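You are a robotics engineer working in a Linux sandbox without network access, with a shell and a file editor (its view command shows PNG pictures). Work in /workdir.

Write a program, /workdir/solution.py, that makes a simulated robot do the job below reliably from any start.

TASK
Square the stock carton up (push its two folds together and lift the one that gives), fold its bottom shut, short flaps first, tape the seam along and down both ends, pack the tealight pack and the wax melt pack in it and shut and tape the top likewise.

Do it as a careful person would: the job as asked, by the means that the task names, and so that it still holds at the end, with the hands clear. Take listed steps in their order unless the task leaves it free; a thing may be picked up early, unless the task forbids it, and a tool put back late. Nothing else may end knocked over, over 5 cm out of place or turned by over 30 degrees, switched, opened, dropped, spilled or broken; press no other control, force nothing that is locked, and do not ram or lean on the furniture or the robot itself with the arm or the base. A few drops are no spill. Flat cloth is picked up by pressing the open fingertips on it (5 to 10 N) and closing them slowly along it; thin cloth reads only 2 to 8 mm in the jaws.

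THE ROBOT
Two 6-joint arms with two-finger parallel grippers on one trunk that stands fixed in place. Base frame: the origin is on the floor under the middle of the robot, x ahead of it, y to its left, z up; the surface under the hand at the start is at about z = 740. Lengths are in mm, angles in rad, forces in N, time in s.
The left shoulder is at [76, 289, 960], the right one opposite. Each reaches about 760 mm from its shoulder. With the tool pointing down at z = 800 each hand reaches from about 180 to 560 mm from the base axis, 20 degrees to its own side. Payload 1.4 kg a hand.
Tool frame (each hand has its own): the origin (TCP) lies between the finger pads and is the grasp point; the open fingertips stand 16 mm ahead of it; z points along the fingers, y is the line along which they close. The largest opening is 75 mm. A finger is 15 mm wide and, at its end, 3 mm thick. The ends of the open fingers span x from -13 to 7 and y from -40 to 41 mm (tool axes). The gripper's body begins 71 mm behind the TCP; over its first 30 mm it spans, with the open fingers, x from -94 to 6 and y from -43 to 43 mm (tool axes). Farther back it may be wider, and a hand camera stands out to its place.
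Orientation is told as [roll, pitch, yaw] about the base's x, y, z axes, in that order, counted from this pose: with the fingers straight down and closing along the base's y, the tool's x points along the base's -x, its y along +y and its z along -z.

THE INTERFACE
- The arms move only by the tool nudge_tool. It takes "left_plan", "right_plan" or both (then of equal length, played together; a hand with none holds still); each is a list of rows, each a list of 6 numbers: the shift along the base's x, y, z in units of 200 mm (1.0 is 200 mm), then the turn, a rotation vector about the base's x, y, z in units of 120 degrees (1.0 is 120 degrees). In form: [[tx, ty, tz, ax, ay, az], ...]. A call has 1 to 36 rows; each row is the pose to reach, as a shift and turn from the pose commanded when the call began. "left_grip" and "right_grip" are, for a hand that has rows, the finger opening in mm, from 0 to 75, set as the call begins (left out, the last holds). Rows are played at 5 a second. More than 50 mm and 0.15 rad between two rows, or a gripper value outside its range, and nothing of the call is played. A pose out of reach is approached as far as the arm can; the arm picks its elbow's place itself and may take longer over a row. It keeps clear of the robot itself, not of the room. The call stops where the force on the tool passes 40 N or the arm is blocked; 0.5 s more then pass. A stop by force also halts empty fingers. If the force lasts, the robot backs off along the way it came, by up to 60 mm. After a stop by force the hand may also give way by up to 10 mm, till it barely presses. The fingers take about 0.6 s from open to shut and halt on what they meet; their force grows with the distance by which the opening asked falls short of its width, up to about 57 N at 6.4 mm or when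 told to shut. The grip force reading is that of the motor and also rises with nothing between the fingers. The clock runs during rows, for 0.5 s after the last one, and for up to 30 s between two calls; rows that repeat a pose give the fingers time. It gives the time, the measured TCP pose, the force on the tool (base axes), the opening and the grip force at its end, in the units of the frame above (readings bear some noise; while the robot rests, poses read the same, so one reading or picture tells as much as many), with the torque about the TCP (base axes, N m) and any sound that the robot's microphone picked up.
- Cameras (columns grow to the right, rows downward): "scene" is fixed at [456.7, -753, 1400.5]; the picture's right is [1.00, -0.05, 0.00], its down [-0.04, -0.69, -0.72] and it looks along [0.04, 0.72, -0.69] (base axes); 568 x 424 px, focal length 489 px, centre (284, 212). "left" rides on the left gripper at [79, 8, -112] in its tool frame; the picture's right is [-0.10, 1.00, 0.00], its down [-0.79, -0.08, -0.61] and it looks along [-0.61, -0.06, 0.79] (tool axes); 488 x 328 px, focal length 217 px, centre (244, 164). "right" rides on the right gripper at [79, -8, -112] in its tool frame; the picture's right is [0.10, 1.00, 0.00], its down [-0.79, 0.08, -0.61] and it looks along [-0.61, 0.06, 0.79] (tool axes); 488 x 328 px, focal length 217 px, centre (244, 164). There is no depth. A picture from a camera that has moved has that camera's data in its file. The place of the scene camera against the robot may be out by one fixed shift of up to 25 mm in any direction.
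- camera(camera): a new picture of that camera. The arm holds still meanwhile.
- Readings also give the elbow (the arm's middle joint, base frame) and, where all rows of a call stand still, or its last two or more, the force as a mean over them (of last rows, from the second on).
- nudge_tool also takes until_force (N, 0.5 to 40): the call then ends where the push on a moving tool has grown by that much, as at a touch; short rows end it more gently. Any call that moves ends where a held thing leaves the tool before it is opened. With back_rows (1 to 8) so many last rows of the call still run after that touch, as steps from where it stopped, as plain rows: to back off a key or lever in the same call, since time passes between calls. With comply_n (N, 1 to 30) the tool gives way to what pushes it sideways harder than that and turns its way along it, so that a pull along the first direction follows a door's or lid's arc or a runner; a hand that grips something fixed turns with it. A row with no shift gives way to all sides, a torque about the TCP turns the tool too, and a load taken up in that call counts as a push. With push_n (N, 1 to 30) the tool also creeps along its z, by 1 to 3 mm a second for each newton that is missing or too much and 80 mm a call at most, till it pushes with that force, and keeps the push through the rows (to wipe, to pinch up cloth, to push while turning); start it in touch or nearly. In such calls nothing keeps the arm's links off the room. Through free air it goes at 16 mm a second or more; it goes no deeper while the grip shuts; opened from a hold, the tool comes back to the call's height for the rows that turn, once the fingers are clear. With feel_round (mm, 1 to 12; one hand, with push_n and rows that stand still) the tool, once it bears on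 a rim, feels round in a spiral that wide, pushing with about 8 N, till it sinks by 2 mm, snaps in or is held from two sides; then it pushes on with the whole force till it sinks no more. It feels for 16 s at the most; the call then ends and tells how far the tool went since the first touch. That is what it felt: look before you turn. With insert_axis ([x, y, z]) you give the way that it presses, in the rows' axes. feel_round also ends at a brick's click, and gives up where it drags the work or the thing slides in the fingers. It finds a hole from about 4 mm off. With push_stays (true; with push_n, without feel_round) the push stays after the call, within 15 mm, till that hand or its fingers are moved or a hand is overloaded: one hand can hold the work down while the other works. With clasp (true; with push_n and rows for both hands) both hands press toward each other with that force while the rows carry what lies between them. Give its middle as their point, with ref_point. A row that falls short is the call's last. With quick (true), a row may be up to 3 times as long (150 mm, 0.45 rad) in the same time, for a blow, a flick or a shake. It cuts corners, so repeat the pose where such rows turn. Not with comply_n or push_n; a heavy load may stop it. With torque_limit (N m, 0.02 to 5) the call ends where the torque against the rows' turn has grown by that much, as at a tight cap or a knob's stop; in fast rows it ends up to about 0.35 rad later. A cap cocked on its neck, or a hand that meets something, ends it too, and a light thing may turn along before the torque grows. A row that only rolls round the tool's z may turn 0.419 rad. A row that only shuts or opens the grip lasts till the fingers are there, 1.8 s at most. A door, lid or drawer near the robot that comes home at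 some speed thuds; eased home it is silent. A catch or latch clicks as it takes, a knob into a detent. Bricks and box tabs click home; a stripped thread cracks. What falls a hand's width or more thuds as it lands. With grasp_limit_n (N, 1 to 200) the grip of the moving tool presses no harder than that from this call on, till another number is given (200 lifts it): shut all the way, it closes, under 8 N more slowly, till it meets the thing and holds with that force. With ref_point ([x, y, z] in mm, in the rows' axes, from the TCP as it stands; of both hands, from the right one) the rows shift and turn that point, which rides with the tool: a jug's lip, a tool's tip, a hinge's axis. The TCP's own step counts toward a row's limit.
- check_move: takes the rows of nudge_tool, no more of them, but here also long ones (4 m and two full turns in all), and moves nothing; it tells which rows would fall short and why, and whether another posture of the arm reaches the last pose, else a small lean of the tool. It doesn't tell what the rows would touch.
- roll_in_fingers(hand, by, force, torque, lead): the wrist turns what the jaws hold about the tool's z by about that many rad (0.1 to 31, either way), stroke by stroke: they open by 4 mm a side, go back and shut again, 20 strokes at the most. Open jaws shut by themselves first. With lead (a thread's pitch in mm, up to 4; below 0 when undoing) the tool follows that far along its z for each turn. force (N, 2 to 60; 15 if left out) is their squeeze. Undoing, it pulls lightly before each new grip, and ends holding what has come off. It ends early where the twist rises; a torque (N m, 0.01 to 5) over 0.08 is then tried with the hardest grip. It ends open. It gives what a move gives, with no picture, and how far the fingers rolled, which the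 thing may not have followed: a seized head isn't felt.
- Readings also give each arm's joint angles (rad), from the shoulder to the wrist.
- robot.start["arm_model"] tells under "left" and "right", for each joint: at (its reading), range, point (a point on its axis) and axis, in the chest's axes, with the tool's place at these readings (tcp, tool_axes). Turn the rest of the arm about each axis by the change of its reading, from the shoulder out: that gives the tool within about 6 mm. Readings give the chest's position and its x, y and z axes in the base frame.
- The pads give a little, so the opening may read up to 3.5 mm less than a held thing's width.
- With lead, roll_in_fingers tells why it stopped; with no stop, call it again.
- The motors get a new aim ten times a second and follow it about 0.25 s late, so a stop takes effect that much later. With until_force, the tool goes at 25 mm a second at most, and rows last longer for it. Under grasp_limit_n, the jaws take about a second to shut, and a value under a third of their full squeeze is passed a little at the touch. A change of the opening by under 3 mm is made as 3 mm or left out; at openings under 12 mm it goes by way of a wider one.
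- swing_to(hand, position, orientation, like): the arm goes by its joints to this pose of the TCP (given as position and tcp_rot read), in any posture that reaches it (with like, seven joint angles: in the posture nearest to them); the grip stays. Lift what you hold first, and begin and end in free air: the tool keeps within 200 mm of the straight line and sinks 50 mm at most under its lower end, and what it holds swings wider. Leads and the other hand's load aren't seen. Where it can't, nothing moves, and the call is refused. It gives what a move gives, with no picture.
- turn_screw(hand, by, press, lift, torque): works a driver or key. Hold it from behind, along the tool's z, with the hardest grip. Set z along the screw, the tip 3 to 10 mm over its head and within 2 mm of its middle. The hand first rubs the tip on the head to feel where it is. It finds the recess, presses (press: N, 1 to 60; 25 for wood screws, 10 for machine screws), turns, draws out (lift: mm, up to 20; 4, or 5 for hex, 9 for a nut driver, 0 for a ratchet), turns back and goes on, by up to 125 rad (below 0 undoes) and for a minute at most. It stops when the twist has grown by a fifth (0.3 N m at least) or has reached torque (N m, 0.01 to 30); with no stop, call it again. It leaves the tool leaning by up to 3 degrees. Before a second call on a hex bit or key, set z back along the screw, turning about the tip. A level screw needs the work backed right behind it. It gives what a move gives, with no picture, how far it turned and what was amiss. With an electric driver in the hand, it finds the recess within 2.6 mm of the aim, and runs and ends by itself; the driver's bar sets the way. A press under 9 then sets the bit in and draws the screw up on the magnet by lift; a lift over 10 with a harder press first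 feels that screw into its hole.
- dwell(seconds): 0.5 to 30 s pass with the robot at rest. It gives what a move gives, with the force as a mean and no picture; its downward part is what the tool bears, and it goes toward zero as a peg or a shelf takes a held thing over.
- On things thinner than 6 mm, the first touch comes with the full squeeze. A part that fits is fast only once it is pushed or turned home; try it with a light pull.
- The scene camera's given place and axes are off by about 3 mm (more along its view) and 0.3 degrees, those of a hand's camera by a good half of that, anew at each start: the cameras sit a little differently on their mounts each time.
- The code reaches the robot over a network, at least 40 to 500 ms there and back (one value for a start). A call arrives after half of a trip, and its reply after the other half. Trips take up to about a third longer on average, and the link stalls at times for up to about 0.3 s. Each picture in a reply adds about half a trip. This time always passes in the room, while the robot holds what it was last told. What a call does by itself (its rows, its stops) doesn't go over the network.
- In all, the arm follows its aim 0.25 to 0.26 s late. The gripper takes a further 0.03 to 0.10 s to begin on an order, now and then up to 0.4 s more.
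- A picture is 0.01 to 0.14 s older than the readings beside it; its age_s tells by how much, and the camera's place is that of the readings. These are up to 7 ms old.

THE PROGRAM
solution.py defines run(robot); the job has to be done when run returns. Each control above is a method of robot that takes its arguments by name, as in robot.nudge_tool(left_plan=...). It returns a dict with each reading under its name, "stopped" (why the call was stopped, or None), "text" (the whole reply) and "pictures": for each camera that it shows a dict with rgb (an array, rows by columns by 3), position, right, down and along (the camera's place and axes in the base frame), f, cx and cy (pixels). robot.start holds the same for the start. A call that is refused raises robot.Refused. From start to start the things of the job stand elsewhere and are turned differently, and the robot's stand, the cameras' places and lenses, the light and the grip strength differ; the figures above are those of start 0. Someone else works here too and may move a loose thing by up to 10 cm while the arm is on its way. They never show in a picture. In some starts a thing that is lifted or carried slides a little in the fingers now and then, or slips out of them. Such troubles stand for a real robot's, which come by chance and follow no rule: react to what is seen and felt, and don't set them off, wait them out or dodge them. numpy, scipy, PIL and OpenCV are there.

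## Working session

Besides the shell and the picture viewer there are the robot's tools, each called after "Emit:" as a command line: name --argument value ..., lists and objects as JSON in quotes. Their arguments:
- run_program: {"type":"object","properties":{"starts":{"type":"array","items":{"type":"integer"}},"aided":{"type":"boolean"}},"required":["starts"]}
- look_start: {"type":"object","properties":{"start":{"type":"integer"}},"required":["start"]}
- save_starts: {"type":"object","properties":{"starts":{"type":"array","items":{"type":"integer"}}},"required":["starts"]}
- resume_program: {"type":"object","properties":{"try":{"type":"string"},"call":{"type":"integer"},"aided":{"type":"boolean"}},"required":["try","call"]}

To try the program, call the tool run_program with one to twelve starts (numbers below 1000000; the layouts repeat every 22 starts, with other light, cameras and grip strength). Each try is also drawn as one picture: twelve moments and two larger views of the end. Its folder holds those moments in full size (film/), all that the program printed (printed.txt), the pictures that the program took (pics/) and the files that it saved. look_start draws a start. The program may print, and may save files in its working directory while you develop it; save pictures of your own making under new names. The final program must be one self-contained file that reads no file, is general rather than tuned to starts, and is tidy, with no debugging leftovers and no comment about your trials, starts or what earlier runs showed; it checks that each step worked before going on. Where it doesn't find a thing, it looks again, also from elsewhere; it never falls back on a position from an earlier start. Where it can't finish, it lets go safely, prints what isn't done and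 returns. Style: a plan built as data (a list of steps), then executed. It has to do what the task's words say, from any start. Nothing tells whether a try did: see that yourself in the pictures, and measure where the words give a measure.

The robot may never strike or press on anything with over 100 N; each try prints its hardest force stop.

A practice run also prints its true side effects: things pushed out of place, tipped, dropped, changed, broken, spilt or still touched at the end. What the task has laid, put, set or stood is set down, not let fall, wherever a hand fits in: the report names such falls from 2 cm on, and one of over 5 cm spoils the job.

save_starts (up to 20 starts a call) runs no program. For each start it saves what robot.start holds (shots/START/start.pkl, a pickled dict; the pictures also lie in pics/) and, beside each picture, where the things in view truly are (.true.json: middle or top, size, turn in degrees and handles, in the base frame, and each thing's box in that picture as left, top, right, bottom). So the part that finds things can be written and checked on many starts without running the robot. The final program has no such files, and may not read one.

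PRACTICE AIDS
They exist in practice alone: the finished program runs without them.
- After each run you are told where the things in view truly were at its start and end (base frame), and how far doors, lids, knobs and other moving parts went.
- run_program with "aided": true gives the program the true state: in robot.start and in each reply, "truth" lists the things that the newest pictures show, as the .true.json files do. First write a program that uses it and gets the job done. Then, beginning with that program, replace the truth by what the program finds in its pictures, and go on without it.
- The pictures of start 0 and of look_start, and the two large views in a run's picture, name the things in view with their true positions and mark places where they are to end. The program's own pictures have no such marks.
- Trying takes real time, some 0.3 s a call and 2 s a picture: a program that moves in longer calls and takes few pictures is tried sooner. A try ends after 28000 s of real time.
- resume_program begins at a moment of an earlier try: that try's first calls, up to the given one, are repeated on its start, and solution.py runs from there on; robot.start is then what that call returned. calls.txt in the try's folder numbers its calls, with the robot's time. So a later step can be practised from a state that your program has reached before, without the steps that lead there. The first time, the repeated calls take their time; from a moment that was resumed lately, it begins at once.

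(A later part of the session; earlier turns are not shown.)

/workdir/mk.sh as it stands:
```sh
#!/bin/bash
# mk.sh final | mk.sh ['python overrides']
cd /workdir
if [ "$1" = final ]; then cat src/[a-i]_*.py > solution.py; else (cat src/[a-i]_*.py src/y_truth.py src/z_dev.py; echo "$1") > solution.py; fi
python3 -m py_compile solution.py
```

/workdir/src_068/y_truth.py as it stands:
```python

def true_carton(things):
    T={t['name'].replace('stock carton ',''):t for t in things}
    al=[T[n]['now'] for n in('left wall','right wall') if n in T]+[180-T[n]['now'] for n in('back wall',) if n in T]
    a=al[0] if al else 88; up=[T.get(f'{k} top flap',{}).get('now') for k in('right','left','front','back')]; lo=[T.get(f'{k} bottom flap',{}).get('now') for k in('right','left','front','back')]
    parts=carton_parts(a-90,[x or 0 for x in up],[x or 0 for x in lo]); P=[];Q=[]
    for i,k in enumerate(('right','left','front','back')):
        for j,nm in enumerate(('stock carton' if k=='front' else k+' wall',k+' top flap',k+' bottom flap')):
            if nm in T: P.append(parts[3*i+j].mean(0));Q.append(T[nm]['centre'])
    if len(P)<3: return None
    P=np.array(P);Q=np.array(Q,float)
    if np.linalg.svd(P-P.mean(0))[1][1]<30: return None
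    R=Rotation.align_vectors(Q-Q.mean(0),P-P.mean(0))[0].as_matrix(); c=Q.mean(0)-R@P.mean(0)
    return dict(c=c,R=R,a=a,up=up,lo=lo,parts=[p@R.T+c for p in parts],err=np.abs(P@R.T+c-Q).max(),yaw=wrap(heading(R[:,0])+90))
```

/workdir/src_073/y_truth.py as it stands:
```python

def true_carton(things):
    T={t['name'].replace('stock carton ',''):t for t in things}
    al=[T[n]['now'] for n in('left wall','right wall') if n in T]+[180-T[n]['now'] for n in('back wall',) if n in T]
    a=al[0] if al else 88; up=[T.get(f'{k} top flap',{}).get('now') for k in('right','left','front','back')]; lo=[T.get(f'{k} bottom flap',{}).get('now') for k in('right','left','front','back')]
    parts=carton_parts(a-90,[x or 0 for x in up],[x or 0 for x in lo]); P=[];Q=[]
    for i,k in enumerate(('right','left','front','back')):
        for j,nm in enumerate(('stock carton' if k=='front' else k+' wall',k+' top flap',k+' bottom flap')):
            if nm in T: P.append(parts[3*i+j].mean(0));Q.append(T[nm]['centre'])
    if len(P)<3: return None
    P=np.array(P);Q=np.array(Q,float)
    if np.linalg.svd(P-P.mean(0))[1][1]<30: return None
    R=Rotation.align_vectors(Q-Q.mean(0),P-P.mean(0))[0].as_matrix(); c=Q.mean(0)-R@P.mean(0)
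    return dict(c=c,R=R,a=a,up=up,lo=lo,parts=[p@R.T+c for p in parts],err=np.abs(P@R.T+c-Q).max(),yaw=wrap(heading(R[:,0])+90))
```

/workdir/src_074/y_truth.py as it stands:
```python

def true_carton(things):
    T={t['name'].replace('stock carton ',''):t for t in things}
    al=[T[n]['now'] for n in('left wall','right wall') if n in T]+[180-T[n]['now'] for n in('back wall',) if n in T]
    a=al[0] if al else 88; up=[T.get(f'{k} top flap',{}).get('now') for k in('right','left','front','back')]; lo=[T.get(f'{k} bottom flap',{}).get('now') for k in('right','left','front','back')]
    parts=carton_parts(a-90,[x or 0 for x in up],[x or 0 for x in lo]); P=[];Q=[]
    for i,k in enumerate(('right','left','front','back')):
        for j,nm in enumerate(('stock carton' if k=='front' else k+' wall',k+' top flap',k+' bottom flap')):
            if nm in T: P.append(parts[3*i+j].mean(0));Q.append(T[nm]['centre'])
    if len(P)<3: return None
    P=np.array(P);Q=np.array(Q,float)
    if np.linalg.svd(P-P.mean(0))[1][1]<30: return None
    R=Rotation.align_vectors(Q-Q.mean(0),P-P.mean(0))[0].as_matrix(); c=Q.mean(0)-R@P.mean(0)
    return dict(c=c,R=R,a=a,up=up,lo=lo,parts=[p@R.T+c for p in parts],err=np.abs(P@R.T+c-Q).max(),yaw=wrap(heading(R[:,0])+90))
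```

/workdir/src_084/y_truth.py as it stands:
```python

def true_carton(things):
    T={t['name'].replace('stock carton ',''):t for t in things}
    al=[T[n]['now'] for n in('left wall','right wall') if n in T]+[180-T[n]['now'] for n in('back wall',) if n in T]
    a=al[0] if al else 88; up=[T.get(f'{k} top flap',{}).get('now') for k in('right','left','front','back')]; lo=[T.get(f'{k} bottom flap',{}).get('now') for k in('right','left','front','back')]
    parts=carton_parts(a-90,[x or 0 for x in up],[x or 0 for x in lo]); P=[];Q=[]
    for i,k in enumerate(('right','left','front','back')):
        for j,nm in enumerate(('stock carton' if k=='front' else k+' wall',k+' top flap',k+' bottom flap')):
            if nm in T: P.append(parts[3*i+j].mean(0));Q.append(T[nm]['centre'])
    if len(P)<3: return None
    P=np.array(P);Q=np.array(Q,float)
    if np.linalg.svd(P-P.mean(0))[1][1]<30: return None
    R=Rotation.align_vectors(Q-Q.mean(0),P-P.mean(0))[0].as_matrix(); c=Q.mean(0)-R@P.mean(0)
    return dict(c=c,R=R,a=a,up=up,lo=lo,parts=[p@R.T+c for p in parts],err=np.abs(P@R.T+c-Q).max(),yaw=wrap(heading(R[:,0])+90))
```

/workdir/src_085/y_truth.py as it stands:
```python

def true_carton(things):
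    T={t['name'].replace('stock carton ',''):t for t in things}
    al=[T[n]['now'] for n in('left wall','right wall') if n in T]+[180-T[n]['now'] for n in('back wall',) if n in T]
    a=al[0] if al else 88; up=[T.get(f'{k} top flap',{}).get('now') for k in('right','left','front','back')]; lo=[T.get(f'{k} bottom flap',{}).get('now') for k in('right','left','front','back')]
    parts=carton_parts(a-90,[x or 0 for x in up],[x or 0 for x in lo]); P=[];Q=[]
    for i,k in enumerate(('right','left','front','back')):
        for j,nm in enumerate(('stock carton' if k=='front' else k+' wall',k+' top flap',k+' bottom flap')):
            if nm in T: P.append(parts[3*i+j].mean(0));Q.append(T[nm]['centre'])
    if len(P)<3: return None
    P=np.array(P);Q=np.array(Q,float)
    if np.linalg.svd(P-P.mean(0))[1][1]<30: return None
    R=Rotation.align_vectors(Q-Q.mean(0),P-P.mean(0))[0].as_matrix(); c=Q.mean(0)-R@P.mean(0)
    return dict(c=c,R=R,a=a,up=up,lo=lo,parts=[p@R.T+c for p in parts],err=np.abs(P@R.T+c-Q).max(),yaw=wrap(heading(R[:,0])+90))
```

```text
start 239: the program ran to its end; ended at 964 s after 427 calls; force stops 0; side effects: none; picture: runs/085_start239/film.png
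truly, at the start (base frame, mm): stock carton middle [450.0, -233.0, 742.0], turned -69.0 degrees; tealight pack middle [506.0, 135.0, 760.0], turned -25.0 degrees; stock carton inside top [408.0, -249.0, 823.0], turned -69.0 degrees; wax melt pack middle [581.0, 7.0, 758.0], turned -163.0 degrees; stock carton left bottom flap middle [358.0, -236.0, 748.0], turned to 0.0 degrees (shut 90.0, open 0.0); stock carton front bottom flap middle [365.0, -266.0, 742.0], turned to 0.0 degrees (shut 90.0, open 0.0); stock carton left wall middle [439.0, -205.0, 748.0], turned to 2.0 degrees (shut 90.0, open 0.0); stock carton back bottom flap middle [422.0, -415.0, 751.0], turned to 0.0 degrees (shut 90.0, open 0.0); stock carton left top flap middle [521.0, -173.0, 748.0], turned to 0.0 degrees (shut 90.0, open 0.0); stock carton back wall middle [508.0, -382.0, 751.0], turned to 178.0 degrees (shut 90.0, open 0.0); stock carton front top flap middle [535.0, -200.0, 742.0], turned to 0.0 degrees (shut 90.0, open 0.0); stock carton back top flap middle [593.0, -349.0, 751.0], turned to 0.0 degrees (shut 90.0, open 0.0)
truly, at the end (base frame, mm): stock carton middle [558.0, -38.0, 792.0], turned -90.0 degrees; stock carton right top flap middle [474.0, -112.0, 835.0], turned to 95.6 degrees (shut 90.0, open 0.0); stock carton right wall middle [475.0, -152.0, 792.0], turned to 87.6 degrees (shut 90.0, open 0.0); stock carton back top flap middle [435.0, -43.0, 843.0], turned to 90.2 degrees (shut 90.0, open 0.0); stock carton left wall middle [477.0, 71.0, 792.0], turned to 87.6 degrees (shut 90.0, open 0.0); stock carton left top flap middle [478.0, 31.0, 839.0], turned to 90.0 degrees (shut 90.0, open 0.0); stock carton back wall middle [395.0, -43.0, 792.0], turned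 to 92.4 degrees (shut 90.0, open 0.0); stock carton front top flap middle [517.0, -37.0, 843.0], turned to 90.3 degrees (shut 90.0, open 0.0); blue tape gun middle [496.0, -639.0, 769.0], turned 7.0 degrees
truly, parts that move: stock carton left bottom flap turns from 90 (shut) to 0 (open) degrees: 0 at the start, -0.2 to 162.3 on the way, 89.7 at the end; stock carton front bottom flap turns from 90 (shut) to 0 (open) degrees: 0 at the start, -1.5 to 90.5 on the way, 90 at the end; stock carton left wall turns from 90 (shut) to 0 (open) degrees: 2 at the start, 2 to 135 on the way, 87.6 at the end; stock carton back bottom flap turns from 90 (shut) to 0 (open) degrees: 0 at the start, 0 to 90.5 on the way, 90 at the end; stock carton left top flap turns from 90 (shut) to 0 (open) degrees: 0 at the start, -18.1 to 118.2 on the way, 90 at the end; stock carton back wall turns from 90 (shut) to 0 (open) degrees: 178 at the start, 45 to 178 on the way, 92.4 at the end; stock carton front top flap turns from 90 (shut) to 0 (open) degrees: 0 at the start, 0 to 90.3 on the way, 90.3 at the end; stock carton back top flap turns from 90 (shut) to 0 (open) degrees: 0 at the start, -1 to 90.4 on the way, 90.2 at the end

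start 240: the program ran to its end; ended at 849 s after 429 calls; force stops 0; side effects: none; picture: runs/085_start240/film.png
truly, at the start (base frame, mm): stock carton middle [511.0, -115.0, 742.0], turned -80.0 degrees; tealight pack middle [459.0, 174.0, 760.0], turned -77.0 degrees; stock carton inside top [467.0, -122.0, 823.0], turned -80.0 degrees; wax melt pack middle [617.0, 169.0, 758.0], turned 140.0 degrees; stock carton front bottom flap middle [421.0, -130.0, 742.0], turned to 0.0 degrees (shut 90.0, open 0.0); stock carton left bottom flap middle [420.0, -100.0, 748.0], turned to 0.0 degrees (shut 90.0, open 0.0); stock carton back bottom flap middle [448.0, -288.0, 751.0], turned to 0.0 degrees (shut 90.0, open 0.0); stock carton left wall middle [506.0, -85.0, 748.0], turned to 2.0 degrees (shut 90.0, open 0.0); stock carton back wall middle [538.0, -272.0, 751.0], turned to 178.0 degrees (shut 90.0, open 0.0); stock carton left top flap middle [592.0, -70.0, 748.0], turned to 0.0 degrees (shut 90.0, open 0.0); stock carton front top flap middle [601.0, -99.0, 742.0], turned to 0.0 degrees (shut 90.0, open 0.0); stock carton back top flap middle [628.0, -257.0, 751.0], turned to 0.0 degrees (shut 90.0, open 0.0)
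truly, at the end (base frame, mm): stock carton middle [546.0, -32.0, 792.0], turned -89.0 degrees; stock carton right top flap middle [465.0, -108.0, 837.0], turned to 93.3 degrees (shut 90.0, open 0.0); stock carton right wall middle [467.0, -149.0, 792.0], turned to 87.6 degrees (shut 90.0, open 0.0); stock carton back top flap middle [424.0, -41.0, 843.0], turned to 90.2 degrees (shut 90.0, open 0.0); stock carton left wall middle [462.0, 75.0, 792.0], turned to 87.6 degrees (shut 90.0, open 0.0); stock carton back wall middle [383.0, -42.0, 792.0], turned to 92.4 degrees (shut 90.0, open 0.0); stock carton left top flap middle [465.0, 34.0, 839.0], turned to 90.0 degrees (shut 90.0, open 0.0); stock carton front top flap middle [506.0, -33.0, 843.0], turned to 90.3 degrees (shut 90.0, open 0.0); blue tape gun middle [553.0, -594.0, 769.0], turned 9.0 degrees
truly, parts that move: stock carton front bottom flap turns from 90 (shut) to 0 (open) degrees: 0 at the start, -1.5 to 90.5 on the way, 90 at the end; stock carton left bottom flap turns from 90 (shut) to 0 (open) degrees: 0 at the start, -1.6 to 159.8 on the way, 89.7 at the end; stock carton back bottom flap turns from 90 (shut) to 0 (open) degrees: 0 at the start, 0 to 90.8 on the way, 90 at the end; stock carton left wall turns from 90 (shut) to 0 (open) degrees: 2 at the start, 2 to 135 on the way, 87.6 at the end; stock carton back wall turns from 90 (shut) to 0 (open) degrees: 178 at the start, 45 to 178 on the way, 92.4 at the end; stock carton left top flap turns from 90 (shut) to 0 (open) degrees: 0 at the start, -17.8 to 118.4 on the way, 90 at the end; stock carton front top flap turns from 90 (shut) to 0 (open) degrees: 0 at the start, -0.4 to 90.3 on the way, 90.3 at the end; stock carton back top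 flap turns from 90 (shut) to 0 (open) degrees: 0 at the start, -2.1 to 90.4 on the way, 90.2 at the end

start 241: the program ran to its end; ended at 893 s after 426 calls; force stops 0; side effects: none; picture: runs/085_start241/film.png
truly, at the start (base frame, mm): stock carton middle [494.0, -215.0, 742.0], turned -78.0 degrees; tealight pack middle [457.0, 21.0, 760.0], turned -123.0 degrees; stock carton inside top [451.0, -225.0, 823.0], turned -78.0 degrees; wax melt pack middle [620.0, 131.0, 758.0], turned -55.0 degrees; stock carton left bottom flap middle [403.0, -204.0, 748.0], turned to 0.0 degrees (shut 90.0, open 0.0); stock carton front bottom flap middle [405.0, -234.0, 742.0], turned to 0.0 degrees (shut 90.0, open 0.0); stock carton left wall middle [488.0, -186.0, 748.0], turned to 2.0 degrees (shut 90.0, open 0.0); stock carton back bottom flap middle [438.0, -391.0, 751.0], turned to 0.0 degrees (shut 90.0, open 0.0); stock carton back wall middle [528.0, -372.0, 751.0], turned to 178.0 degrees (shut 90.0, open 0.0); stock carton left top flap middle [574.0, -168.0, 748.0], turned to 0.0 degrees (shut 90.0, open 0.0); stock carton front top flap middle [584.0, -196.0, 742.0], turned to 0.0 degrees (shut 90.0, open 0.0); stock carton back top flap middle [617.0, -353.0, 751.0], turned to 0.0 degrees (shut 90.0, open 0.0); blue tape gun middle [502.0, -591.0, 769.0], turned 10.0 degrees
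truly, at the end (base frame, mm): stock carton middle [558.0, -41.0, 792.0], turned -93.0 degrees; stock carton right top flap middle [472.0, -112.0, 835.0], turned to 96.1 degrees (shut 90.0, open 0.0); stock carton right wall middle [471.0, -153.0, 792.0], turned to 87.6 degrees (shut 90.0, open 0.0); stock carton back top flap middle [435.0, -42.0, 843.0], turned to 90.2 degrees (shut 90.0, open 0.0); stock carton left wall middle [482.0, 71.0, 792.0], turned to 87.6 degrees (shut 90.0, open 0.0); stock carton left top flap middle [481.0, 30.0, 839.0], turned to 90.0 degrees (shut 90.0, open 0.0); stock carton back wall middle [395.0, -40.0, 792.0], turned to 92.4 degrees (shut 90.0, open 0.0); stock carton front top flap middle [518.0, -40.0, 843.0], turned to 90.3 degrees (shut 90.0, open 0.0); blue tape gun middle [490.0, -589.0, 769.0], turned 10.0 degrees
truly, parts that move: stock carton left bottom flap turns from 90 (shut) to 0 (open) degrees: 0 at the start, -0.4 to 159.4 on the way, 89.7 at the end; stock carton front bottom flap turns from 90 (shut) to 0 (open) degrees: 0 at the start, -1.5 to 90.5 on the way, 90 at the end; stock carton left wall turns from 90 (shut) to 0 (open) degrees: 2 at the start, 2 to 135 on the way, 87.6 at the end; stock carton back bottom flap turns from 90 (shut) to 0 (open) degrees: 0 at the start, 0 to 90.5 on the way, 90 at the end; stock carton back wall turns from 90 (shut) to 0 (open) degrees: 178 at the start, 45 to 178 on the way, 92.4 at the end; stock carton left top flap turns from 90 (shut) to 0 (open) degrees: 0 at the start, -18.1 to 120.6 on the way, 90 at the end; stock carton front top flap turns from 90 (shut) to 0 (open) degrees: 0 at the start, -0.2 to 90.3 on the way, 90.3 at the end; stock carton back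 top flap turns from 90 (shut) to 0 (open) degrees: 0 at the start, -1.5 to 90.3 on the way, 90.2 at the end

start 242: the program ran to its end; ended at 860 s after 435 calls; force stops 0; side effects: none; picture: runs/085_start242/film.png
truly, at the start (base frame, mm): stock carton middle [487.0, -146.0, 742.0], turned -82.0 degrees; tealight pack middle [432.0, 136.0, 760.0], turned -108.0 degrees; stock carton inside top [443.0, -152.0, 823.0], turned -82.0 degrees; wax melt pack middle [639.0, 92.0, 758.0], turned 118.0 degrees; stock carton front bottom flap middle [396.0, -159.0, 742.0], turned to 0.0 degrees (shut 90.0, open 0.0); stock carton left bottom flap middle [396.0, -128.0, 748.0], turned to 0.0 degrees (shut 90.0, open 0.0); stock carton back bottom flap middle [420.0, -317.0, 751.0], turned to 0.0 degrees (shut 90.0, open 0.0); stock carton right bottom flap middle [428.0, -346.0, 745.0], turned to -0.0 degrees (shut 90.0, open 0.0); stock carton left wall middle [482.0, -116.0, 748.0], turned to 2.0 degrees (shut 90.0, open 0.0); stock carton back wall middle [510.0, -304.0, 751.0], turned to 178.0 degrees (shut 90.0, open 0.0); stock carton left top flap middle [569.0, -103.0, 748.0], turned to 0.0 degrees (shut 90.0, open 0.0); stock carton front top flap middle [577.0, -132.0, 742.0], turned to 0.0 degrees (shut 90.0, open 0.0); stock carton back top flap middle [600.0, -290.0, 751.0], turned to 0.0 degrees (shut 90.0, open 0.0); blue tape gun middle [502.0, -491.0, 769.0], turned 10.0 degrees
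truly, at the end (base frame, mm): stock carton middle [552.0, -34.0, 792.0], turned -90.0 degrees; stock carton right top flap middle [469.0, -108.0, 836.0], turned to 94.4 degrees (shut 90.0, open 0.0); stock carton right wall middle [470.0, -149.0, 792.0], turned to 87.6 degrees (shut 90.0, open 0.0); stock carton back top flap middle [429.0, -40.0, 843.0], turned to 90.2 degrees (shut 90.0, open 0.0); stock carton left wall middle [470.0, 75.0, 792.0], turned to 87.6 degrees (shut 90.0, open 0.0); stock carton left top flap middle [471.0, 34.0, 839.0], turned to 90.0 degrees (shut 90.0, open 0.0); stock carton back wall middle [388.0, -40.0, 792.0], turned to 92.4 degrees (shut 90.0, open 0.0); stock carton front top flap middle [511.0, -34.0, 843.0], turned to 90.3 degrees (shut 90.0, open 0.0); blue tape gun middle [504.0, -493.0, 769.0], turned 10.0 degrees
truly, parts that move: stock carton front bottom flap turns from 90 (shut) to 0 (open) degrees: 0 at the start, -1.5 to 90.5 on the way, 90 at the end; stock carton left bottom flap turns from 90 (shut) to 0 (open) degrees: 0 at the start, -2.2 to 161.3 on the way, 89.7 at the end; stock carton back bottom flap turns from 90 (shut) to 0 (open) degrees: 0 at the start, -0.1 to 90.6 on the way, 90 at the end; stock carton right bottom flap turns from 90 (shut) to 0 (open) degrees: -0 at the start, -1.9 to 160.4 on the way, 89.7 at the end; stock carton left wall turns from 90 (shut) to 0 (open) degrees: 2 at the start, 2 to 135 on the way, 87.6 at the end; stock carton back wall turns from 90 (shut) to 0 (open) degrees: 178 at the start, 45 to 178 on the way, 92.4 at the end; stock carton left top flap turns from 90 (shut) to 0 (open) degrees: 0 at the start, -17.9 to 115.7 on the way, 90 at the end; stock carton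 front top flap turns from 90 (shut) to 0 (open) degrees: 0 at the start, -0.9 to 90.3 on the way, 90.3 at the end

start 243: the program ran to its end; ended at 828 s after 428 calls; force stops 0; side effects: none; picture: runs/085_start243/film.png
truly, at the start (base frame, mm): stock carton middle [461.0, -206.0, 742.0], turned -82.0 degrees; tealight pack middle [445.0, 49.0, 760.0], turned 107.0 degrees; stock carton inside top [417.0, -212.0, 823.0], turned -82.0 degrees; wax melt pack middle [568.0, 13.0, 758.0], turned 178.0 degrees; stock carton back bottom flap middle [394.0, -377.0, 751.0], turned to 0.0 degrees (shut 90.0, open 0.0); stock carton front bottom flap middle [371.0, -219.0, 742.0], turned to 0.0 degrees (shut 90.0, open 0.0); stock carton left bottom flap middle [370.0, -189.0, 748.0], turned to 0.0 degrees (shut 90.0, open 0.0); stock carton back wall middle [484.0, -364.0, 751.0], turned to 178.0 degrees (shut 90.0, open 0.0); stock carton left wall middle [457.0, -176.0, 748.0], turned to 2.0 degrees (shut 90.0, open 0.0); stock carton back top flap middle [574.0, -351.0, 751.0], turned to 0.0 degrees (shut 90.0, open 0.0); stock carton left top flap middle [543.0, -164.0, 748.0], turned to 0.0 degrees (shut 90.0, open 0.0); stock carton front top flap middle [551.0, -193.0, 742.0], turned to 0.0 degrees (shut 90.0, open 0.0); blue tape gun middle [502.0, -591.0, 769.0], turned 10.0 degrees
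truly, at the end (base frame, mm): stock carton middle [546.0, -40.0, 792.0], turned -92.0 degrees; stock carton right top flap middle [461.0, -112.0, 835.0], turned to 95.5 degrees (shut 90.0, open 0.0); stock carton right wall middle [461.0, -152.0, 792.0], turned to 87.6 degrees (shut 90.0, open 0.0); stock carton back top flap middle [423.0, -43.0, 843.0], turned to 90.2 degrees (shut 90.0, open 0.0); stock carton left wall middle [467.0, 71.0, 792.0], turned to 87.6 degrees (shut 90.0, open 0.0); stock carton back wall middle [382.0, -41.0, 792.0], turned to 92.4 degrees (shut 90.0, open 0.0); stock carton left top flap middle [468.0, 31.0, 839.0], turned to 90.0 degrees (shut 90.0, open 0.0); stock carton front top flap middle [505.0, -38.0, 843.0], turned to 90.3 degrees (shut 90.0, open 0.0); blue tape gun middle [492.0, -593.0, 769.0], turned 8.0 degrees
truly, parts that move: stock carton back bottom flap turns from 90 (shut) to 0 (open) degrees: 0 at the start, 0 to 90.5 on the way, 90 at the end; stock carton front bottom flap turns from 90 (shut) to 0 (open) degrees: 0 at the start, -1.5 to 90.5 on the way, 90 at the end; stock carton left bottom flap turns from 90 (shut) to 0 (open) degrees: 0 at the start, 0 to 160.1 on the way, 89.7 at the end; stock carton back wall turns from 90 (shut) to 0 (open) degrees: 178 at the start, 45 to 178 on the way, 92.4 at the end; stock carton left wall turns from 90 (shut) to 0 (open) degrees: 2 at the start, 2 to 135 on the way, 87.6 at the end; stock carton back top flap turns from 90 (shut) to 0 (open) degrees: 0 at the start, -2.5 to 90.3 on the way, 90.2 at the end; stock carton left top flap turns from 90 (shut) to 0 (open) degrees: 0 at the start, -18.7 to 119.1 on the way, 90 at the end; stock carton front top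 flap turns from 90 (shut) to 0 (open) degrees: 0 at the start, -0.1 to 90.3 on the way, 90.3 at the end
```

```bash
cd /workdir; ls runs/085_start236/film runs/085_start236/pics | tr '\n' ' ' | sed 's/[0-9]*_[a-z]*.json //g' | cut -c1-1800; sed -n 120,238p runs/085_start236/calls.txt | cut -c1-90 | head -130
```

```text
runs/085_start236/film: 00_0s.png 01_40s.png 02_58s.png 03_82s.png 04_108s.png 05_130s.png 06_163s.png 07_192s.png 08_240s.png 09_296s.png 10_350s.png 11_438s.png  runs/085_start236/pics: 000_left.png 000_right.png 000_scene.png 006_left.png 007_right.png 009_left.png 010_right.png 013_left.png 014_right.png 016_left.png 017_right.png 020_left.png 022_left.png 034_left.png 037_left.png 047_left.png 050_left.png 051_right.png 053_left.png 054_right.png 061_left.png 062_right.png 064_right.png 071_right.png 076_right.png 078_left.png 079_right.png 082_left.png 083_right.png 094_left.png 095_right.png 097_left.png 098_right.png 118_left.png 119_right.png 122_left.png 123_right.png 138_left.png 139_right.png 141_left.png 142_right.png 157_left.png 158_right.png 160_left.png 161_right.png 186_left.png 188_right.png 190_left.png 191_right.png 199_left.png 200_right.png 202_left.png 203_right.png 205_left.png 206_right.png 211_left.png 212_right.png 214_left.png 215_right.png 217_left.png 218_right.png 224_left.png 225_right.png 227_left.png 228_right.png 231_left.png 232_right.png 234_left.png 235_right.png 241_left.png 242_right.png 244_left.png 245_right.png 247_left.png 248_right.png 250_left.png 251_right.png 257_left.png 258_right.png 260_left.png 261_right.png 263_left.png 264_right.png 267_right.png 272_right.png 276_right.png 
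120 219.8 s nudge_tool
121 221.3 s nudge_tool
122 222.8 s nudge_tool
123 224.1 s nudge_tool
124 225.3 s nudge_tool
125 227.2 s nudge_tool
126 228.7 s nudge_tool
127 230.5 s nudge_tool
128 234.0 s nudge_tool
129 234.2 s camera
130 234.4 s camera
131 237.3 s nudge_tool
132 237.5 s camera
133 237.7 s camera
134 239.9 s nudge_tool
135 242.0 s nudge_tool
136 243.2 s nudge_tool
137 247.5 s nudge_tool
138 249.2 s nudge_tool
139 250.5 s nudge_tool
140 252.5 s nudge_tool
141 253.4 s nudge_tool
142 255.0 s nudge_tool
143 259.7 s nudge_tool
144 261.4 s nudge_tool
145 262.9 s nudge_tool
146 264.1 s nudge_tool
147 265.2 s nudge_tool
148 267.1 s nudge_tool
149 273.7 s dwell
150 274.8 s nudge_tool
151 276.6 s nudge_tool
152 279.3 s nudge_tool
153 280.2 s swing_to
154 281.0 s swing_to
155 281.2 s camera
156 281.4 s camera
157 284.7 s nudge_tool
158 284.9 s camera
159 285.1 s camera
160 286.9 s nudge_tool
161 288.6 s nudge_tool
162 292.7 s nudge_tool
163 294.9 s nudge_tool
164 296.5 s nudge_tool
165 300.2 s nudge_tool
166 300.3 s camera
167 300.6 s camera
168 303.8 s nudge_tool
169 304.0 s camera
170 304.2 s camera
171 309.1 s nudge_tool
172 309.2 s camera
173 309.4 s camera
174 312.3 s nudge_tool
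175 313.5 s nudge_tool
176 316.2 s nudge_tool
177 316.4 s camera
178 316.6 s camera
179 319.7 s nudge_tool
180 319.8 s camera
181 320.0 s camera
182 326.5 s nudge_tool
183 326.6 s camera
184 326.9 s camera
185 330.7 s nudge_tool
186 333.2 s nudge_tool
187 335.6 s nudge_tool
188 341.0 s nudge_tool
189 341.2 s camera
190 341.4 s camera
191 344.7 s nudge_tool
192 344.8 s camera
193 345.1 s camera
194 350.0 s nudge_tool
195 350.1 s camera
196 350.4 s camera
197 359.1 s nudge_tool
198 359.2 s camera
199 359.5 s camera
200 363.4 s nudge_tool
201 365.4 s nudge_tool
202 367.9 s nudge_tool
203 373.0 s nudge_tool
204 373.1 s camera
205 373.4 s camera
206 376.7 s nudge_tool
207 376.9 s camera
208 377.1 s camera
209 381.9 s nudge_tool
210 382.1 s camera
211 382.3 s camera
212 391.2 s nudge_tool
213 391.4 s camera
214 391.6 s camera
215 395.4 s nudge_tool
216 397.5 s nudge_tool
217 399.9 s nudge_tool
218 405.0 s nudge_tool
219 405.2 s camera
220 405.4 s camera
221 408.7 s nudge_tool
222 408.9 s camera
223 409.1 s camera
224 413.9 s nudge_tool
225 414.1 s camera
226 414.3 s camera
227 418.8 s nudge_tool
228 419.0 s camera
229 421.4 s nudge_tool
230 423.3 s nudge_tool
231 424.8 s nudge_tool
232 427.4 s nudge_tool
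233 427.6 s camera
234 430.0 s nudge_tool
235 432.5 s nudge_tool
236 434.0 s nudge_tool
237 434.1 s camera
238 438.2 s nudge_tool
```

View /workdir/runs/085_start236/film.png

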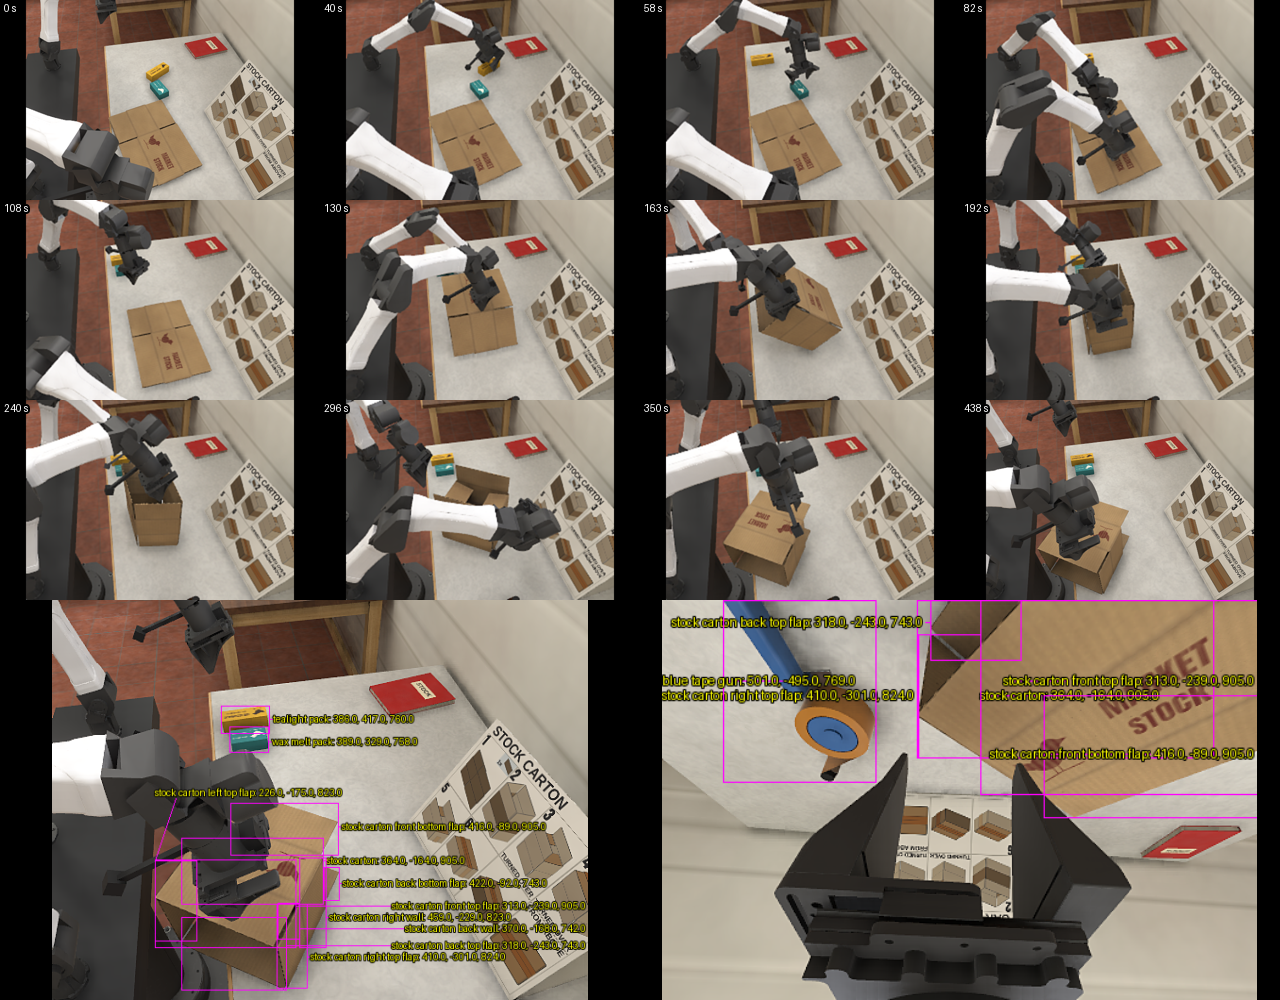

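```bash
cd /workdir && ./mk.sh 'TRUST_TAPE=False;LAST=7'
```

```text
(no output)
```

Emit:
run_program --starts '[236]' --aided true

```text
start 236: the program ran to its end; ended at 308 s after 164 calls; force stops 0; side effects: none; picture: runs/086_start236/film.png
truly, at the start (base frame, mm): tealight pack middle [560.0, 274.0, 760.0], turned -148.0 degrees; stock carton inside top [394.0, -54.0, 823.0], turned -77.0 degrees; wax melt pack middle [542.0, 145.0, 758.0], turned 109.0 degrees; blue tape gun middle [502.0, -491.0, 769.0], turned 10.0 degrees; stock carton back bottom flap middle [384.0, -221.0, 751.0], turned to 0.0 degrees (shut 90.0, open 0.0); stock carton right wall middle [479.0, -230.0, 745.0], turned to 2.0 degrees (shut 90.0, open 0.0); stock carton back wall middle [473.0, -201.0, 751.0], turned to 178.0 degrees (shut 90.0, open 0.0); stock carton right top flap middle [565.0, -211.0, 745.0], turned to -0.0 degrees (shut 90.0, open 0.0)
truly, at the end (base frame, mm): stock carton middle [437.0, -142.0, 871.0], turned -30.0 degrees; tealight pack middle [386.0, 419.0, 760.0], turned -179.0 degrees; stock carton inside top [478.0, -71.0, 916.0], turned -30.0 degrees; wax melt pack middle [389.0, 329.0, 758.0], turned -179.0 degrees; stock carton front bottom flap middle [438.0, -141.0, 963.0], turned to 1.4 degrees (shut 90.0, open 0.0); stock carton left bottom flap middle [416.0, -35.0, 913.0], turned to 97.5 degrees (shut 90.0, open 0.0); stock carton front top flap middle [437.0, -142.0, 780.0], turned to 0.1 degrees (shut 90.0, open 0.0); stock carton right bottom flap middle [540.0, -107.0, 913.0], turned to 97.9 degrees (shut 90.0, open 0.0); stock carton left wall middle [381.0, -15.0, 871.0], turned to 89.7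 degrees (shut 90.0, open 0.0); blue tape gun middle [425.0, -491.0, 769.0], turned 52.0 degrees; stock carton back bottom flap middle [504.0, -27.0, 948.0], turned to 50.1 degrees (shut 90.0, open 0.0); stock carton right wall middle [575.0, -127.0, 871.0], turned to 89.7 degrees (shut 90.0, open 0.0); stock carton left top flap middle [382.0, -16.0, 784.0], turned to 1.3 degrees (shut 90.0, open 0.0); stock carton right top flap middle [575.0, -127.0, 784.0], turned to -0.0 degrees (shut 90.0, open 0.0); stock carton back wall middle [519.0, 0.0, 871.0], turned to 90.3 degrees (shut 90.0, open 0.0); stock carton back top flap middle [519.0, -1.0, 780.0], turned to 1.5 degrees (shut 90.0, open 0.0)
truly, parts that move: stock carton back bottom flap turns from 90 (shut) to 0 (open) degrees: 0 at the start, 0 to 90.9 on the way, 50.1 at the end; stock carton right wall turns from 90 (shut) to 0 (open) degrees: 2 at the start, 2 to 135 on the way, 89.7 at the end; stock carton back wall turns from 90 (shut) to 0 (open) degrees: 178 at the start, 45 to 178 on the way, 90.3 at the end; stock carton right top flap turns from 90 (shut) to 0 (open) degrees: -0 at the start, -0 to -0 on the way, -0 at the end; stock carton left wall turns from 90 (shut) to 0 (open) degrees: 2 at the start, 2 to 135 on the way, 89.7 at the end; stock carton left top flap turns from 90 (shut) to 0 (open) degrees: 0 at the start, 0 to 2.2 on the way, 1.3 at the end; stock carton left bottom flap turns from 90 (shut) to 0 (open) degrees: 0 at the start, -2.4 to 160.7 on the way, 97.5 at the end; stock carton front top flap turns from 90 (shut) to 0 (open) degrees: 0 at the start, -7.6 to 2.1 on the way, 0.1 at the end
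Could not fold the bottom's long flaps: the carton is not to be seen as it should be
```

```bash
cd /workdir && awk '/^== 5/{p=1} p' runs/086_start236/out.txt | tail -n +14 | cut -c1-250; grep " cal" -A3 runs/086_start236/out.txt | cut -c1-300
```

```text
  . stand_up:1253 c88 t172 |L(455,54,991) e(-2,3,-2) F(-8,5,-4) w2.6/50 |R(457,-176,990) e(-0,-5,-3) F(-8,-2,-4) w2.6/50 
  . stand_up:1254 c89 t173 |L(455,54,973) e(0,3,-2) F(4,-3,5) w2.6/50 |R(454,-176,972) e(-1,-4,-3) F(2,0,2) w2.6/50 
  . stand_up:1255 c90 t175 |L(455,54,973) e(-0,2,-2) F(0,-0,0) w39.7/0 |R(454,-174,972) e(-1,-2,-3) F(0,-0,1) w39.7/0 
  . stand_up:1256 c91 t177 |L(455,49,1052) e(0,-3,1) F(6,-4,4) w39.7/0 |R(455,-173,1051) e(0,-1,-0) F(7,2,4) w39.7/0 
  . see_carton:967 c92 t179 |L(356,77,1083) e(-1,-2,-1) F(-2,0,-3) w39.7/0 |R(358,-199,1085) e(1,0,1) F(-4,-1,-6) w39.7/0 
 carton #30 see_ q0.92 (436,-67,871) yaw -1 skew -1 (1,-1,-0,-1) TRUE (433,-64,871) yaw 0 up (-0,-0,-100) a 90 top -0/1/2/0 bot -0/1/0/1
== 6 fold the bottom's short flaps call 94 t179 real 171 cpu 14
  . fold_bottom_short_flaps:1362 c95 t182 |L(423,104,1038) e(-1,1,1) F(5,-1,3) w0.0/39 |R(434,-176,1045) e(-0,0,-2) F(2,-0,2) w44.8/0 
 conf #32 q0.90 (-1,-0,-0,-1,1,1,0,2) TRUE (433,-64,871) yaw 0 up (-0,-0,-100) a 90 top -0/1/2/0 bot -0/1/0/1
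  . fold_bottom_short_flaps:1365 c98 t185 |L(431,66,906) e(-1,2,-1) F(-2,1,1) w0.0/39 
  . bend_short_flaps:1319 c99 t187 |R(434,-178,986) e(-0,0,-0) F(4,2,2) w44.8/0 
  . bend_short_flaps:1320 c100 t189 |R(432,-179,985) e(-1,-1,-1) F(2,-1,-0) w2.6/50 
  . bend_short_flaps:1322 c101 t191 |R(435,-129,970) e(0,2,2) F(-4,-8,-1) w2.6/50 
  . bend_short_flaps:1323 c102 t194 |R(436,-131,970) e(1,-0,2) F(0,-0,0) w39.7/0 
  . bend_short_flaps:1324 c103 t195 |R(436,-122,1015) e(1,0,2) F(2,4,1) w39.7/0 
  . fold_bottom_short_flaps:1368 c104 t198 |R(418,-219,1025) e(1,1,4) F(-2,2,-1) w39.7/0 
  . fold_bottom_short_flaps:1369 c105 t200 |R(418,-217,977) e(1,-0,0) F(-2,0,1) w74.6/0 
  . push_short_flaps:1338 c106 t204 |R(413,-172,892) e(9,13,10) F(1,2,4) w74.9/2 box(430,-67)1 a89 120/1/0/1 
  . crease:1343 c107 t205 |R(414,-171,891) e(3,6,7) F(-4,-1,2) w55.0/2 box(430,-74)2 a88 126/1/0/1 
  . crease:1343 c108 t206 |R(419,-174,888) e(5,4,5) F(-6,-2,0) w36.8/3 box(434,-72)3 a86 142/1/0/1 
  . crease:1343 c110 t209 |R(420,-177,887) e(3,1,3) F(-2,-2,2) w18.2/3 box(434,-66)3 a86 162/1/0/1 brushed row 3 (right hand): 
  . fold_bottom_short_flaps:1372 c111 t211 |L(425,106,975) e(1,0,1) F(2,-1,-1) w74.6/0 
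  . push_short_flaps:1338 c112 t216 |L(422,39,893) e(14,-19,17) F(2,-1,4) w74.6/1 |R(420,-177,886) e(3,1,3) F(-0,1,1) w18.9/2 box(433,-64)3 a87 162/123/-2/1 
  . crease:1343 c113 t218 |L(423,34,893) e(8,-14,12) F(-4,2,1) w55.4/1 box(433,-62)3 a87 161/129/-2/1 
  . crease:1343 c114 t219 |L(424,38,891) e(5,-10,10) F(-6,2,1) w37.8/2 box(433,-63)3 a87 161/142/-2/1 
  . crease:1343 c115 t220 |L(423,42,889) e(2,-5,6) F(-5,5,2) w20.2/2 box(434,-64)3 a86 161/161/-2/1 
  . leave_short_flap:1349 c116 t221 |R(418,-170,894) e(1,0,-2) F(4,2,-0) w74.9/0 box(432,-64)2 a87 120/161/-2/1 
  . leave_short_flap:1350 c117 t223 |R(416,-240,1010) e(-0,-1,2) F(-6,2,-4) w74.9/0 box(432,-64)2 a87 117/161/-2/1 
  . leave_short_flap:1349 c119 t231 |L(422,34,897) e(0,-4,1) F(1,-2,-0) w74.9/0 box(432,-63)2 a87 116/119/-2/1 
  . leave_short_flap:1350 c120 t232 |L(421,106,1007) e(-2,0,-2) F(-0,-2,-1) w74.9/0 box(432,-63)2 a88 107/107/-2/1 
  . see_carton:967 c121 t235 |L(334,71,1083) e(1,-1,-1) F(-4,3,-5) w74.9/0 |R(334,-207,1084) e(0,-1,0) F(-0,-0,-4) w74.9/0 
 carton #34 see_ q0.95 (433,-64,871) yaw 1 skew 2 (91,90,-1,-1) TRUE (432,-63,871) yaw 2 up (-0,0,-100) a 88 top -0/1/1/0 bot 107/107/-2/1
== 7 fold the bottom's long flaps call 125 t237 real 234 cpu 14
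  . clasp:1262 c126 t240 |L(424,109,1003) e(0,-0,0) F(4,-3,3) w0.0/37 |R(428,-237,1003) e(-0,0,0) F(1,0,2) w0.0/33 
 conf #36 q0.96 (2,-0,-0,1,1,1,-1,1) TRUE (432,-63,871) yaw 2 up (-0,0,-100) a 88 top -0/1/1/0 bot 107/107/-2/1
  . clasp:1264 c129 t243 |L(428,64,893) e(2,-0,-0) F(-6,2,0) w0.0/36 |R(428,-192,895) e(-1,-0,1) F(-2,-1,1) w0.0/33 
  . clasp:1265 c130 t244 |L(428,58,895) e(6,35,-20) F(-6,13,-0) w0.0/37 |R(427,-187,895) e(8,-33,-12) F(-3,-10,3) w0.0/33 
  . turn_to:1280 c131 t248 |L(380,-4,900) e(-39,25,-36) F(-5,5,1) w0.0/37 |R(568,-154,890) e(39,-33,2) F(-2,-3,0) w0.0/33 
  . turn_to:1282 c132 t251 |L(355,8,894) e(0,-0,-1) F(6,-4,-1) w0.0/36 |R(586,-166,887) e(1,-0,-2) F(-12,3,-0) w0.0/33 
  . turn_to:1283 c133 t252 |L(309,-12,996) e(2,-1,1) F(3,-1,-2) w0.0/37 |R(582,-216,983) e(-2,-1,-3) F(8,-2,0) w0.0/33 
  . see_carton:967 c134 t256 |L(372,65,1084) e(0,1,0) F(-4,1,-4) w0.0/37 |R(373,-215,1084) e(1,-1,-0) F(1,-1,-0) w0.0/33 
 carton #38 see_ q0.58 (478,-78,871) yaw 54 skew -1 (91,89,61,-2) TRUE (478,-72,871) yaw 58 up (0,0,-100) a 88 top -0/1/0/1 bot 102/101/-1/1
  . see_carton:967 c137 t260 |L(346,32,1043) e(-1,0,-1) F(5,-2,4) w0.0/38 |R(346,-181,1044) e(-0,1,-0) F(4,0,4) w0.0/33 
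 carton #40 see_ q0.64 (480,-77,871) yaw 57 skew 3 (90,89,64,1) TRUE (478,-72,871) yaw 58 up (0,0,-100) a 88 top -0/1/0/1 bot 102/101/-1/1
  . see_carton:967 c140 t265 |L(447,90,1066) e(1,-1,-1) F(-8,2,-7) w0.0/37 |R(446,-239,1067) e(1,1,0) F(-6,-0,-6) w0.0/33 
 carton #42 see_ q0.67 (481,-76,871) yaw 58 skew 3 (90,89,64,0) TRUE (478,-72,871) yaw 58 up (0,0,-100) a 88 top -0/1/0/1 bot 102/101/-1/1
PRINT Could not fold the bottom's long flaps: the carton is not to be seen as it should be
  . back_off:1625 c143 t268 |L(447,90,1066) e(1,-0,0) F(-6,2,-5) w15.0/0 
  . back_off:1625 c144 t269 |R(447,-239,1068) e(1,0,1) F(-0,1,1) w15.0/0 
  . see_carton:967 c145 t272 |L(333,74,1084) e(2,-1,-0) F(5,-2,4) w15.0/0 |R(330,-202,1082) e(-1,1,-2) F(5,1,3) w15.0/0 
 carton #44 see_ q0.71 (478,-78,871) yaw 57 skew 1 (91,89,43,3) TRUE (478,-72,871) yaw 58 up (0,0,-100) a 88 top -0/1/0/1 bot 102/101/-1/1
== 7 fold the bottom's long flaps call 147 t272 real 263 cpu 18
  . fold_long_flaps:1408 c148 t276 |L(552,43,1030) e(-0,1,-1) F(-13,2,-4) w0.0/39 |R(401,-200,1034) e(-0,-0,-1) F(6,1,3) w0.0/39 box(478,-72)58 a88 102/101/-1/1 
 conf #46 q0.73 (3,-0,2,1,0,0,1,-2) TRUE (478,-72,871) yaw 58 up (0,0,-100) a 88 top -0/1/0/1 bot 102/101/-1/1
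  . fold_long_flaps:1416 c151 t278 |R(444,-135,994) e(-3,-4,-3) F(-6,-4,-3) w0.0/39 |L(543,21,950) e(9,6,5) F(9,0,1) w0.0/38 box(488,-58)58 a88 101/101/6/1 
  . fold_long_flaps:1417 c152 t282 |R(443,-129,930) e(22,5,49) F(-6,-7,18) w0.0/39 |L(550,28,947) e(26,28,1) F(5,5,1) w0.0/38 box(496,-47)57 a88 98/98/2/2 
  . fold_long_flaps:1420 c153 t285 |R(413,-183,994) e(1,-0,0) F(7,1,2) w0.0/39 |L(545,30,943) e(4,5,-3) F(-7,1,-2) w0.0/39 box(474,-81)59 a88 98/98/1/1 
  . fold_long_flaps:1416 c154 t286 |L(533,12,999) e(1,-1,0) F(-2,1,-4) w0.0/38 |R(418,-171,923) e(-1,2,1) F(-1,-2,1) w0.0/38 box(474,-81)59 a88 98/98/1/1 
  . fold_long_flaps:1417 c155 t292 |L(480,-50,936) e(13,-32,75) F(-1,0,15) w0.0/39 |R(429,-160,920) e(0,-2,-2) F(1,1,1) w0.0/39 box(476,-71)60 a91 98/104/1/91 
  . fold_long_flaps:1420 c156 t295 |L(541,26,989) e(0,0,-3) F(-10,1,-4) w0.0/38 |R(413,-183,921) e(1,0,-1) F(3,1,-1) w0.0/38 box(478,-71)60 a90 98/98/1/50 
  . fold_long_flaps:1422 c157 t296 |L(558,50,1030) e(0,-1,-1) F(-14,2,-4) w0.0/39 |R(397,-208,1035) e(1,0,1) F(-3,2,-4) w0.0/38 box(478,-71)60 a90 98/98/1/50 
  . see_carton:967 c158 t300 |L(376,60,1082) e(2,-1,-2) F(6,-3,5) w0.0/39 |R(375,-217,1084) e(0,0,-0) F(-5,-2,-4) w0.0/38 
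 carton #48 see_ q0.62 (480,-78,871) yaw 58 skew -1 (90,89,43,52) TRUE (478,-71,871) yaw 60 up (-0,-0,-100) a 90 top -0/1/0/2 bot 98/98/1/50
  . see_carton:967 c161 t304 |L(349,28,1042) e(1,-0,-2) F(8,-3,4) w0.0/39 |R(348,-184,1043) e(-0,1,-1) F(4,-0,4) w0.0/39 
 carton #50 see_ q0.73 (480,-74,871) yaw 59 skew 1 (90,90,38,52) TRUE (478,-71,871) yaw 60 up (-0,-0,-100) a 90 top -0/1/0/2 bot 98/98/1/50
  . clear_hands:1632 c164 t308 |L(330,299,1009) e(-0,-1,-1) F(4,-2,3) w0.0/38 |R(329,-301,1010) e(-1,-1,0) F(5,2,4) w0.0/38 
== end call 164 real 291
== 0 find the things call 0 t0 real 0 cpu 0
  . survey:927 c1 t2 |L(307,542,986) e(-0,-0,1) F(-3,-3,-3) w74.9/0 |R(275,-445,1017) e(0,0,-0) F(-1,0,-2) w74.9/0 
  . survey:931 c4 t6 |L(387,220,991) e(1,-2,1) F(4,-1,1) w74.9/0 |R(360,-433,990) e(1,1,0) F(-1,-0,-0) w74.9/0 
  . survey:931 c7 t11 |L(425,92,960) e(-1,-0,-1) F(0,1,2) w74.9/0 |R(394,-511,966) e(0,-0,0) F(1,-0,0) w74.9/0 
--
 cal {'left': array([-0.1, -0.4, -0.4, -0.7, -0.6, -1.9,  2. , -0.2, -1. ]), 'right': array([-0.7,  0.3,  0.1,  0.1,  0.3, -1.4,  0. ,  0.3, -0. ])} edge 290.0
 err carton (1,-8,-1) -1.3 ('(10,-2)', -1.6) ('(7,-3)', -0.8) ('(-8,-9)', -1.2)
== 1 set the packs aside call 15 t20 real 24 cpu 11
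  . take_pack:1036 c16 t37 |L(574,273,842) e(4,1,5) F(-1,-1,2) w74.9/0 
 tealight pack #8 q0.99 (569,276,31) TRUE (560,274,760) -148.0 tilt 0
  . take_pack:1045 c18 t39 |L(570,276,767) e(1,-0,-0) F(0,-1,2) w74.9/0 
--
== 2 slide the flat carton into place call 36 t72 real 59 cpu 11
  . see_carton:967 c37 t75 |L(355,7,964) e(1,-0,6) F(1,1,-1) w74.9/0 |R(354,-270,958) e(1,0,-0) F(3,-1,1) w74.9/0 
 carton #13 see_ q0.94 (455,-128,746) yaw 11 skew 88 (1,0,0,-1) TRUE (455,-123,746) yaw 13 up (98,22,-0) a 2 top -0/0/0/0 bot -0/0/0/0
  . slide_flat:1176 c40 t78 |L(440,-21,835) e(0,1,1) F(-6,5,0) w0.0/34 |R(458,-225,836) e(-1,1,1) F(-8,-2,0) w0.0/36 
--
== 3 lay the tape gun ready call 48 t89 real 73 cpu 11
  . take_gun:1103 c49 t92 |R(442,-527,862) e(0,-2,-0) F(1,-1,0) w60.5/0 
 gun #18 q0.79 (494,-502,9) TRUE (502,-491,769) 10.0 tilt 0
  . take_gun:1113 c51 t96 |R(441,-527,761) e(-1,-0,-1) F(1,0,2) w60.5/0 
--
== 4 square the carton up call 59 t107 real 90 cpu 13
  . see_carton:967 c60 t111 |L(403,11,957) e(-2,0,-2) F(4,-3,2) w0.0/34 |R(405,-266,959) e(0,1,-0) F(5,-1,2) w59.8/0 
 carton #22 see_ q0.83 (509,-130,746) yaw 3 skew 88 (1,0,0,-1) TRUE (507,-120,746) yaw 4 up (100,8,0) a 2 top -0/0/0/0 bot -/0/0/0
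  . square_up:1206 c63 t115 |L(494,99,850) e(-1,2,-1) F(5,-1,1) w0.0/34 |R(515,-343,854) e(1,-1,-1) F(-5,1,1) w0.0/36 
--
== 5 stand it bottom up call 74 t142 real 123 cpu 13
  . stand_up:1243 c75 t145 |L(331,29,948) e(1,0,-1) F(5,-6,2) w49.9/0 |R(339,-194,948) e(1,1,-0) F(5,4,2) w49.9/0 
 conf #28 q0.59 (2,-4,0,-1,-0,0,0,1) TRUE (500,-77,823) yaw 3 up (100,5,0) a 82 top -0/1/0/-0 bot 0/0/0/0
  . stand_up:1245 c78 t147 |L(341,29,832) e(1,-0,-1) F(-0,-1,3) w49.9/0 |R(348,-194,832) e(1,0,-2) F(2,-2,4) w49.9/0 
--
== 6 fold the bottom's short flaps call 94 t179 real 171 cpu 14
  . fold_bottom_short_flaps:1362 c95 t182 |L(423,104,1038) e(-1,1,1) F(5,-1,3) w0.0/39 |R(434,-176,1045) e(-0,0,-2) F(2,-0,2) w44.8/0 
 conf #32 q0.90 (-1,-0,-0,-1,1,1,0,2) TRUE (433,-64,871) yaw 0 up (-0,-0,-100) a 90 top -0/1/2/0 bot -0/1/0/1
  . fold_bottom_short_flaps:1365 c98 t185 |L(431,66,906) e(-1,2,-1) F(-2,1,1) w0.0/39 
--
== 7 fold the bottom's long flaps call 125 t237 real 234 cpu 14
  . clasp:1262 c126 t240 |L(424,109,1003) e(0,-0,0) F(4,-3,3) w0.0/37 |R(428,-237,1003) e(-0,0,0) F(1,0,2) w0.0/33 
 conf #36 q0.96 (2,-0,-0,1,1,1,-1,1) TRUE (432,-63,871) yaw 2 up (-0,0,-100) a 88 top -0/1/1/0 bot 107/107/-2/1
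  . clasp:1264 c129 t243 |L(428,64,893) e(2,-0,-0) F(-6,2,0) w0.0/36 |R(428,-192,895) e(-1,-0,1) F(-2,-1,1) w0.0/33 
--
== 7 fold the bottom's long flaps call 147 t272 real 263 cpu 18
  . fold_long_flaps:1408 c148 t276 |L(552,43,1030) e(-0,1,-1) F(-13,2,-4) w0.0/39 |R(401,-200,1034) e(-0,-0,-1) F(6,1,3) w0.0/39 box(478,-72)58 a88 102/101/-1/1 
 conf #46 q0.73 (3,-0,2,1,0,0,1,-2) TRUE (478,-72,871) yaw 58 up (0,0,-100) a 88 top -0/1/0/1 bot 102/101/-1/1
  . fold_long_flaps:1416 c151 t278 |R(444,-135,994) e(-3,-4,-3) F(-6,-4,-3) w0.0/39 |L(543,21,950) e(9,6,5) F(9,0,1) w0.0/38 box(488,-58)58 a88 101/101/6/1 
--
== end call 164 real 291
```

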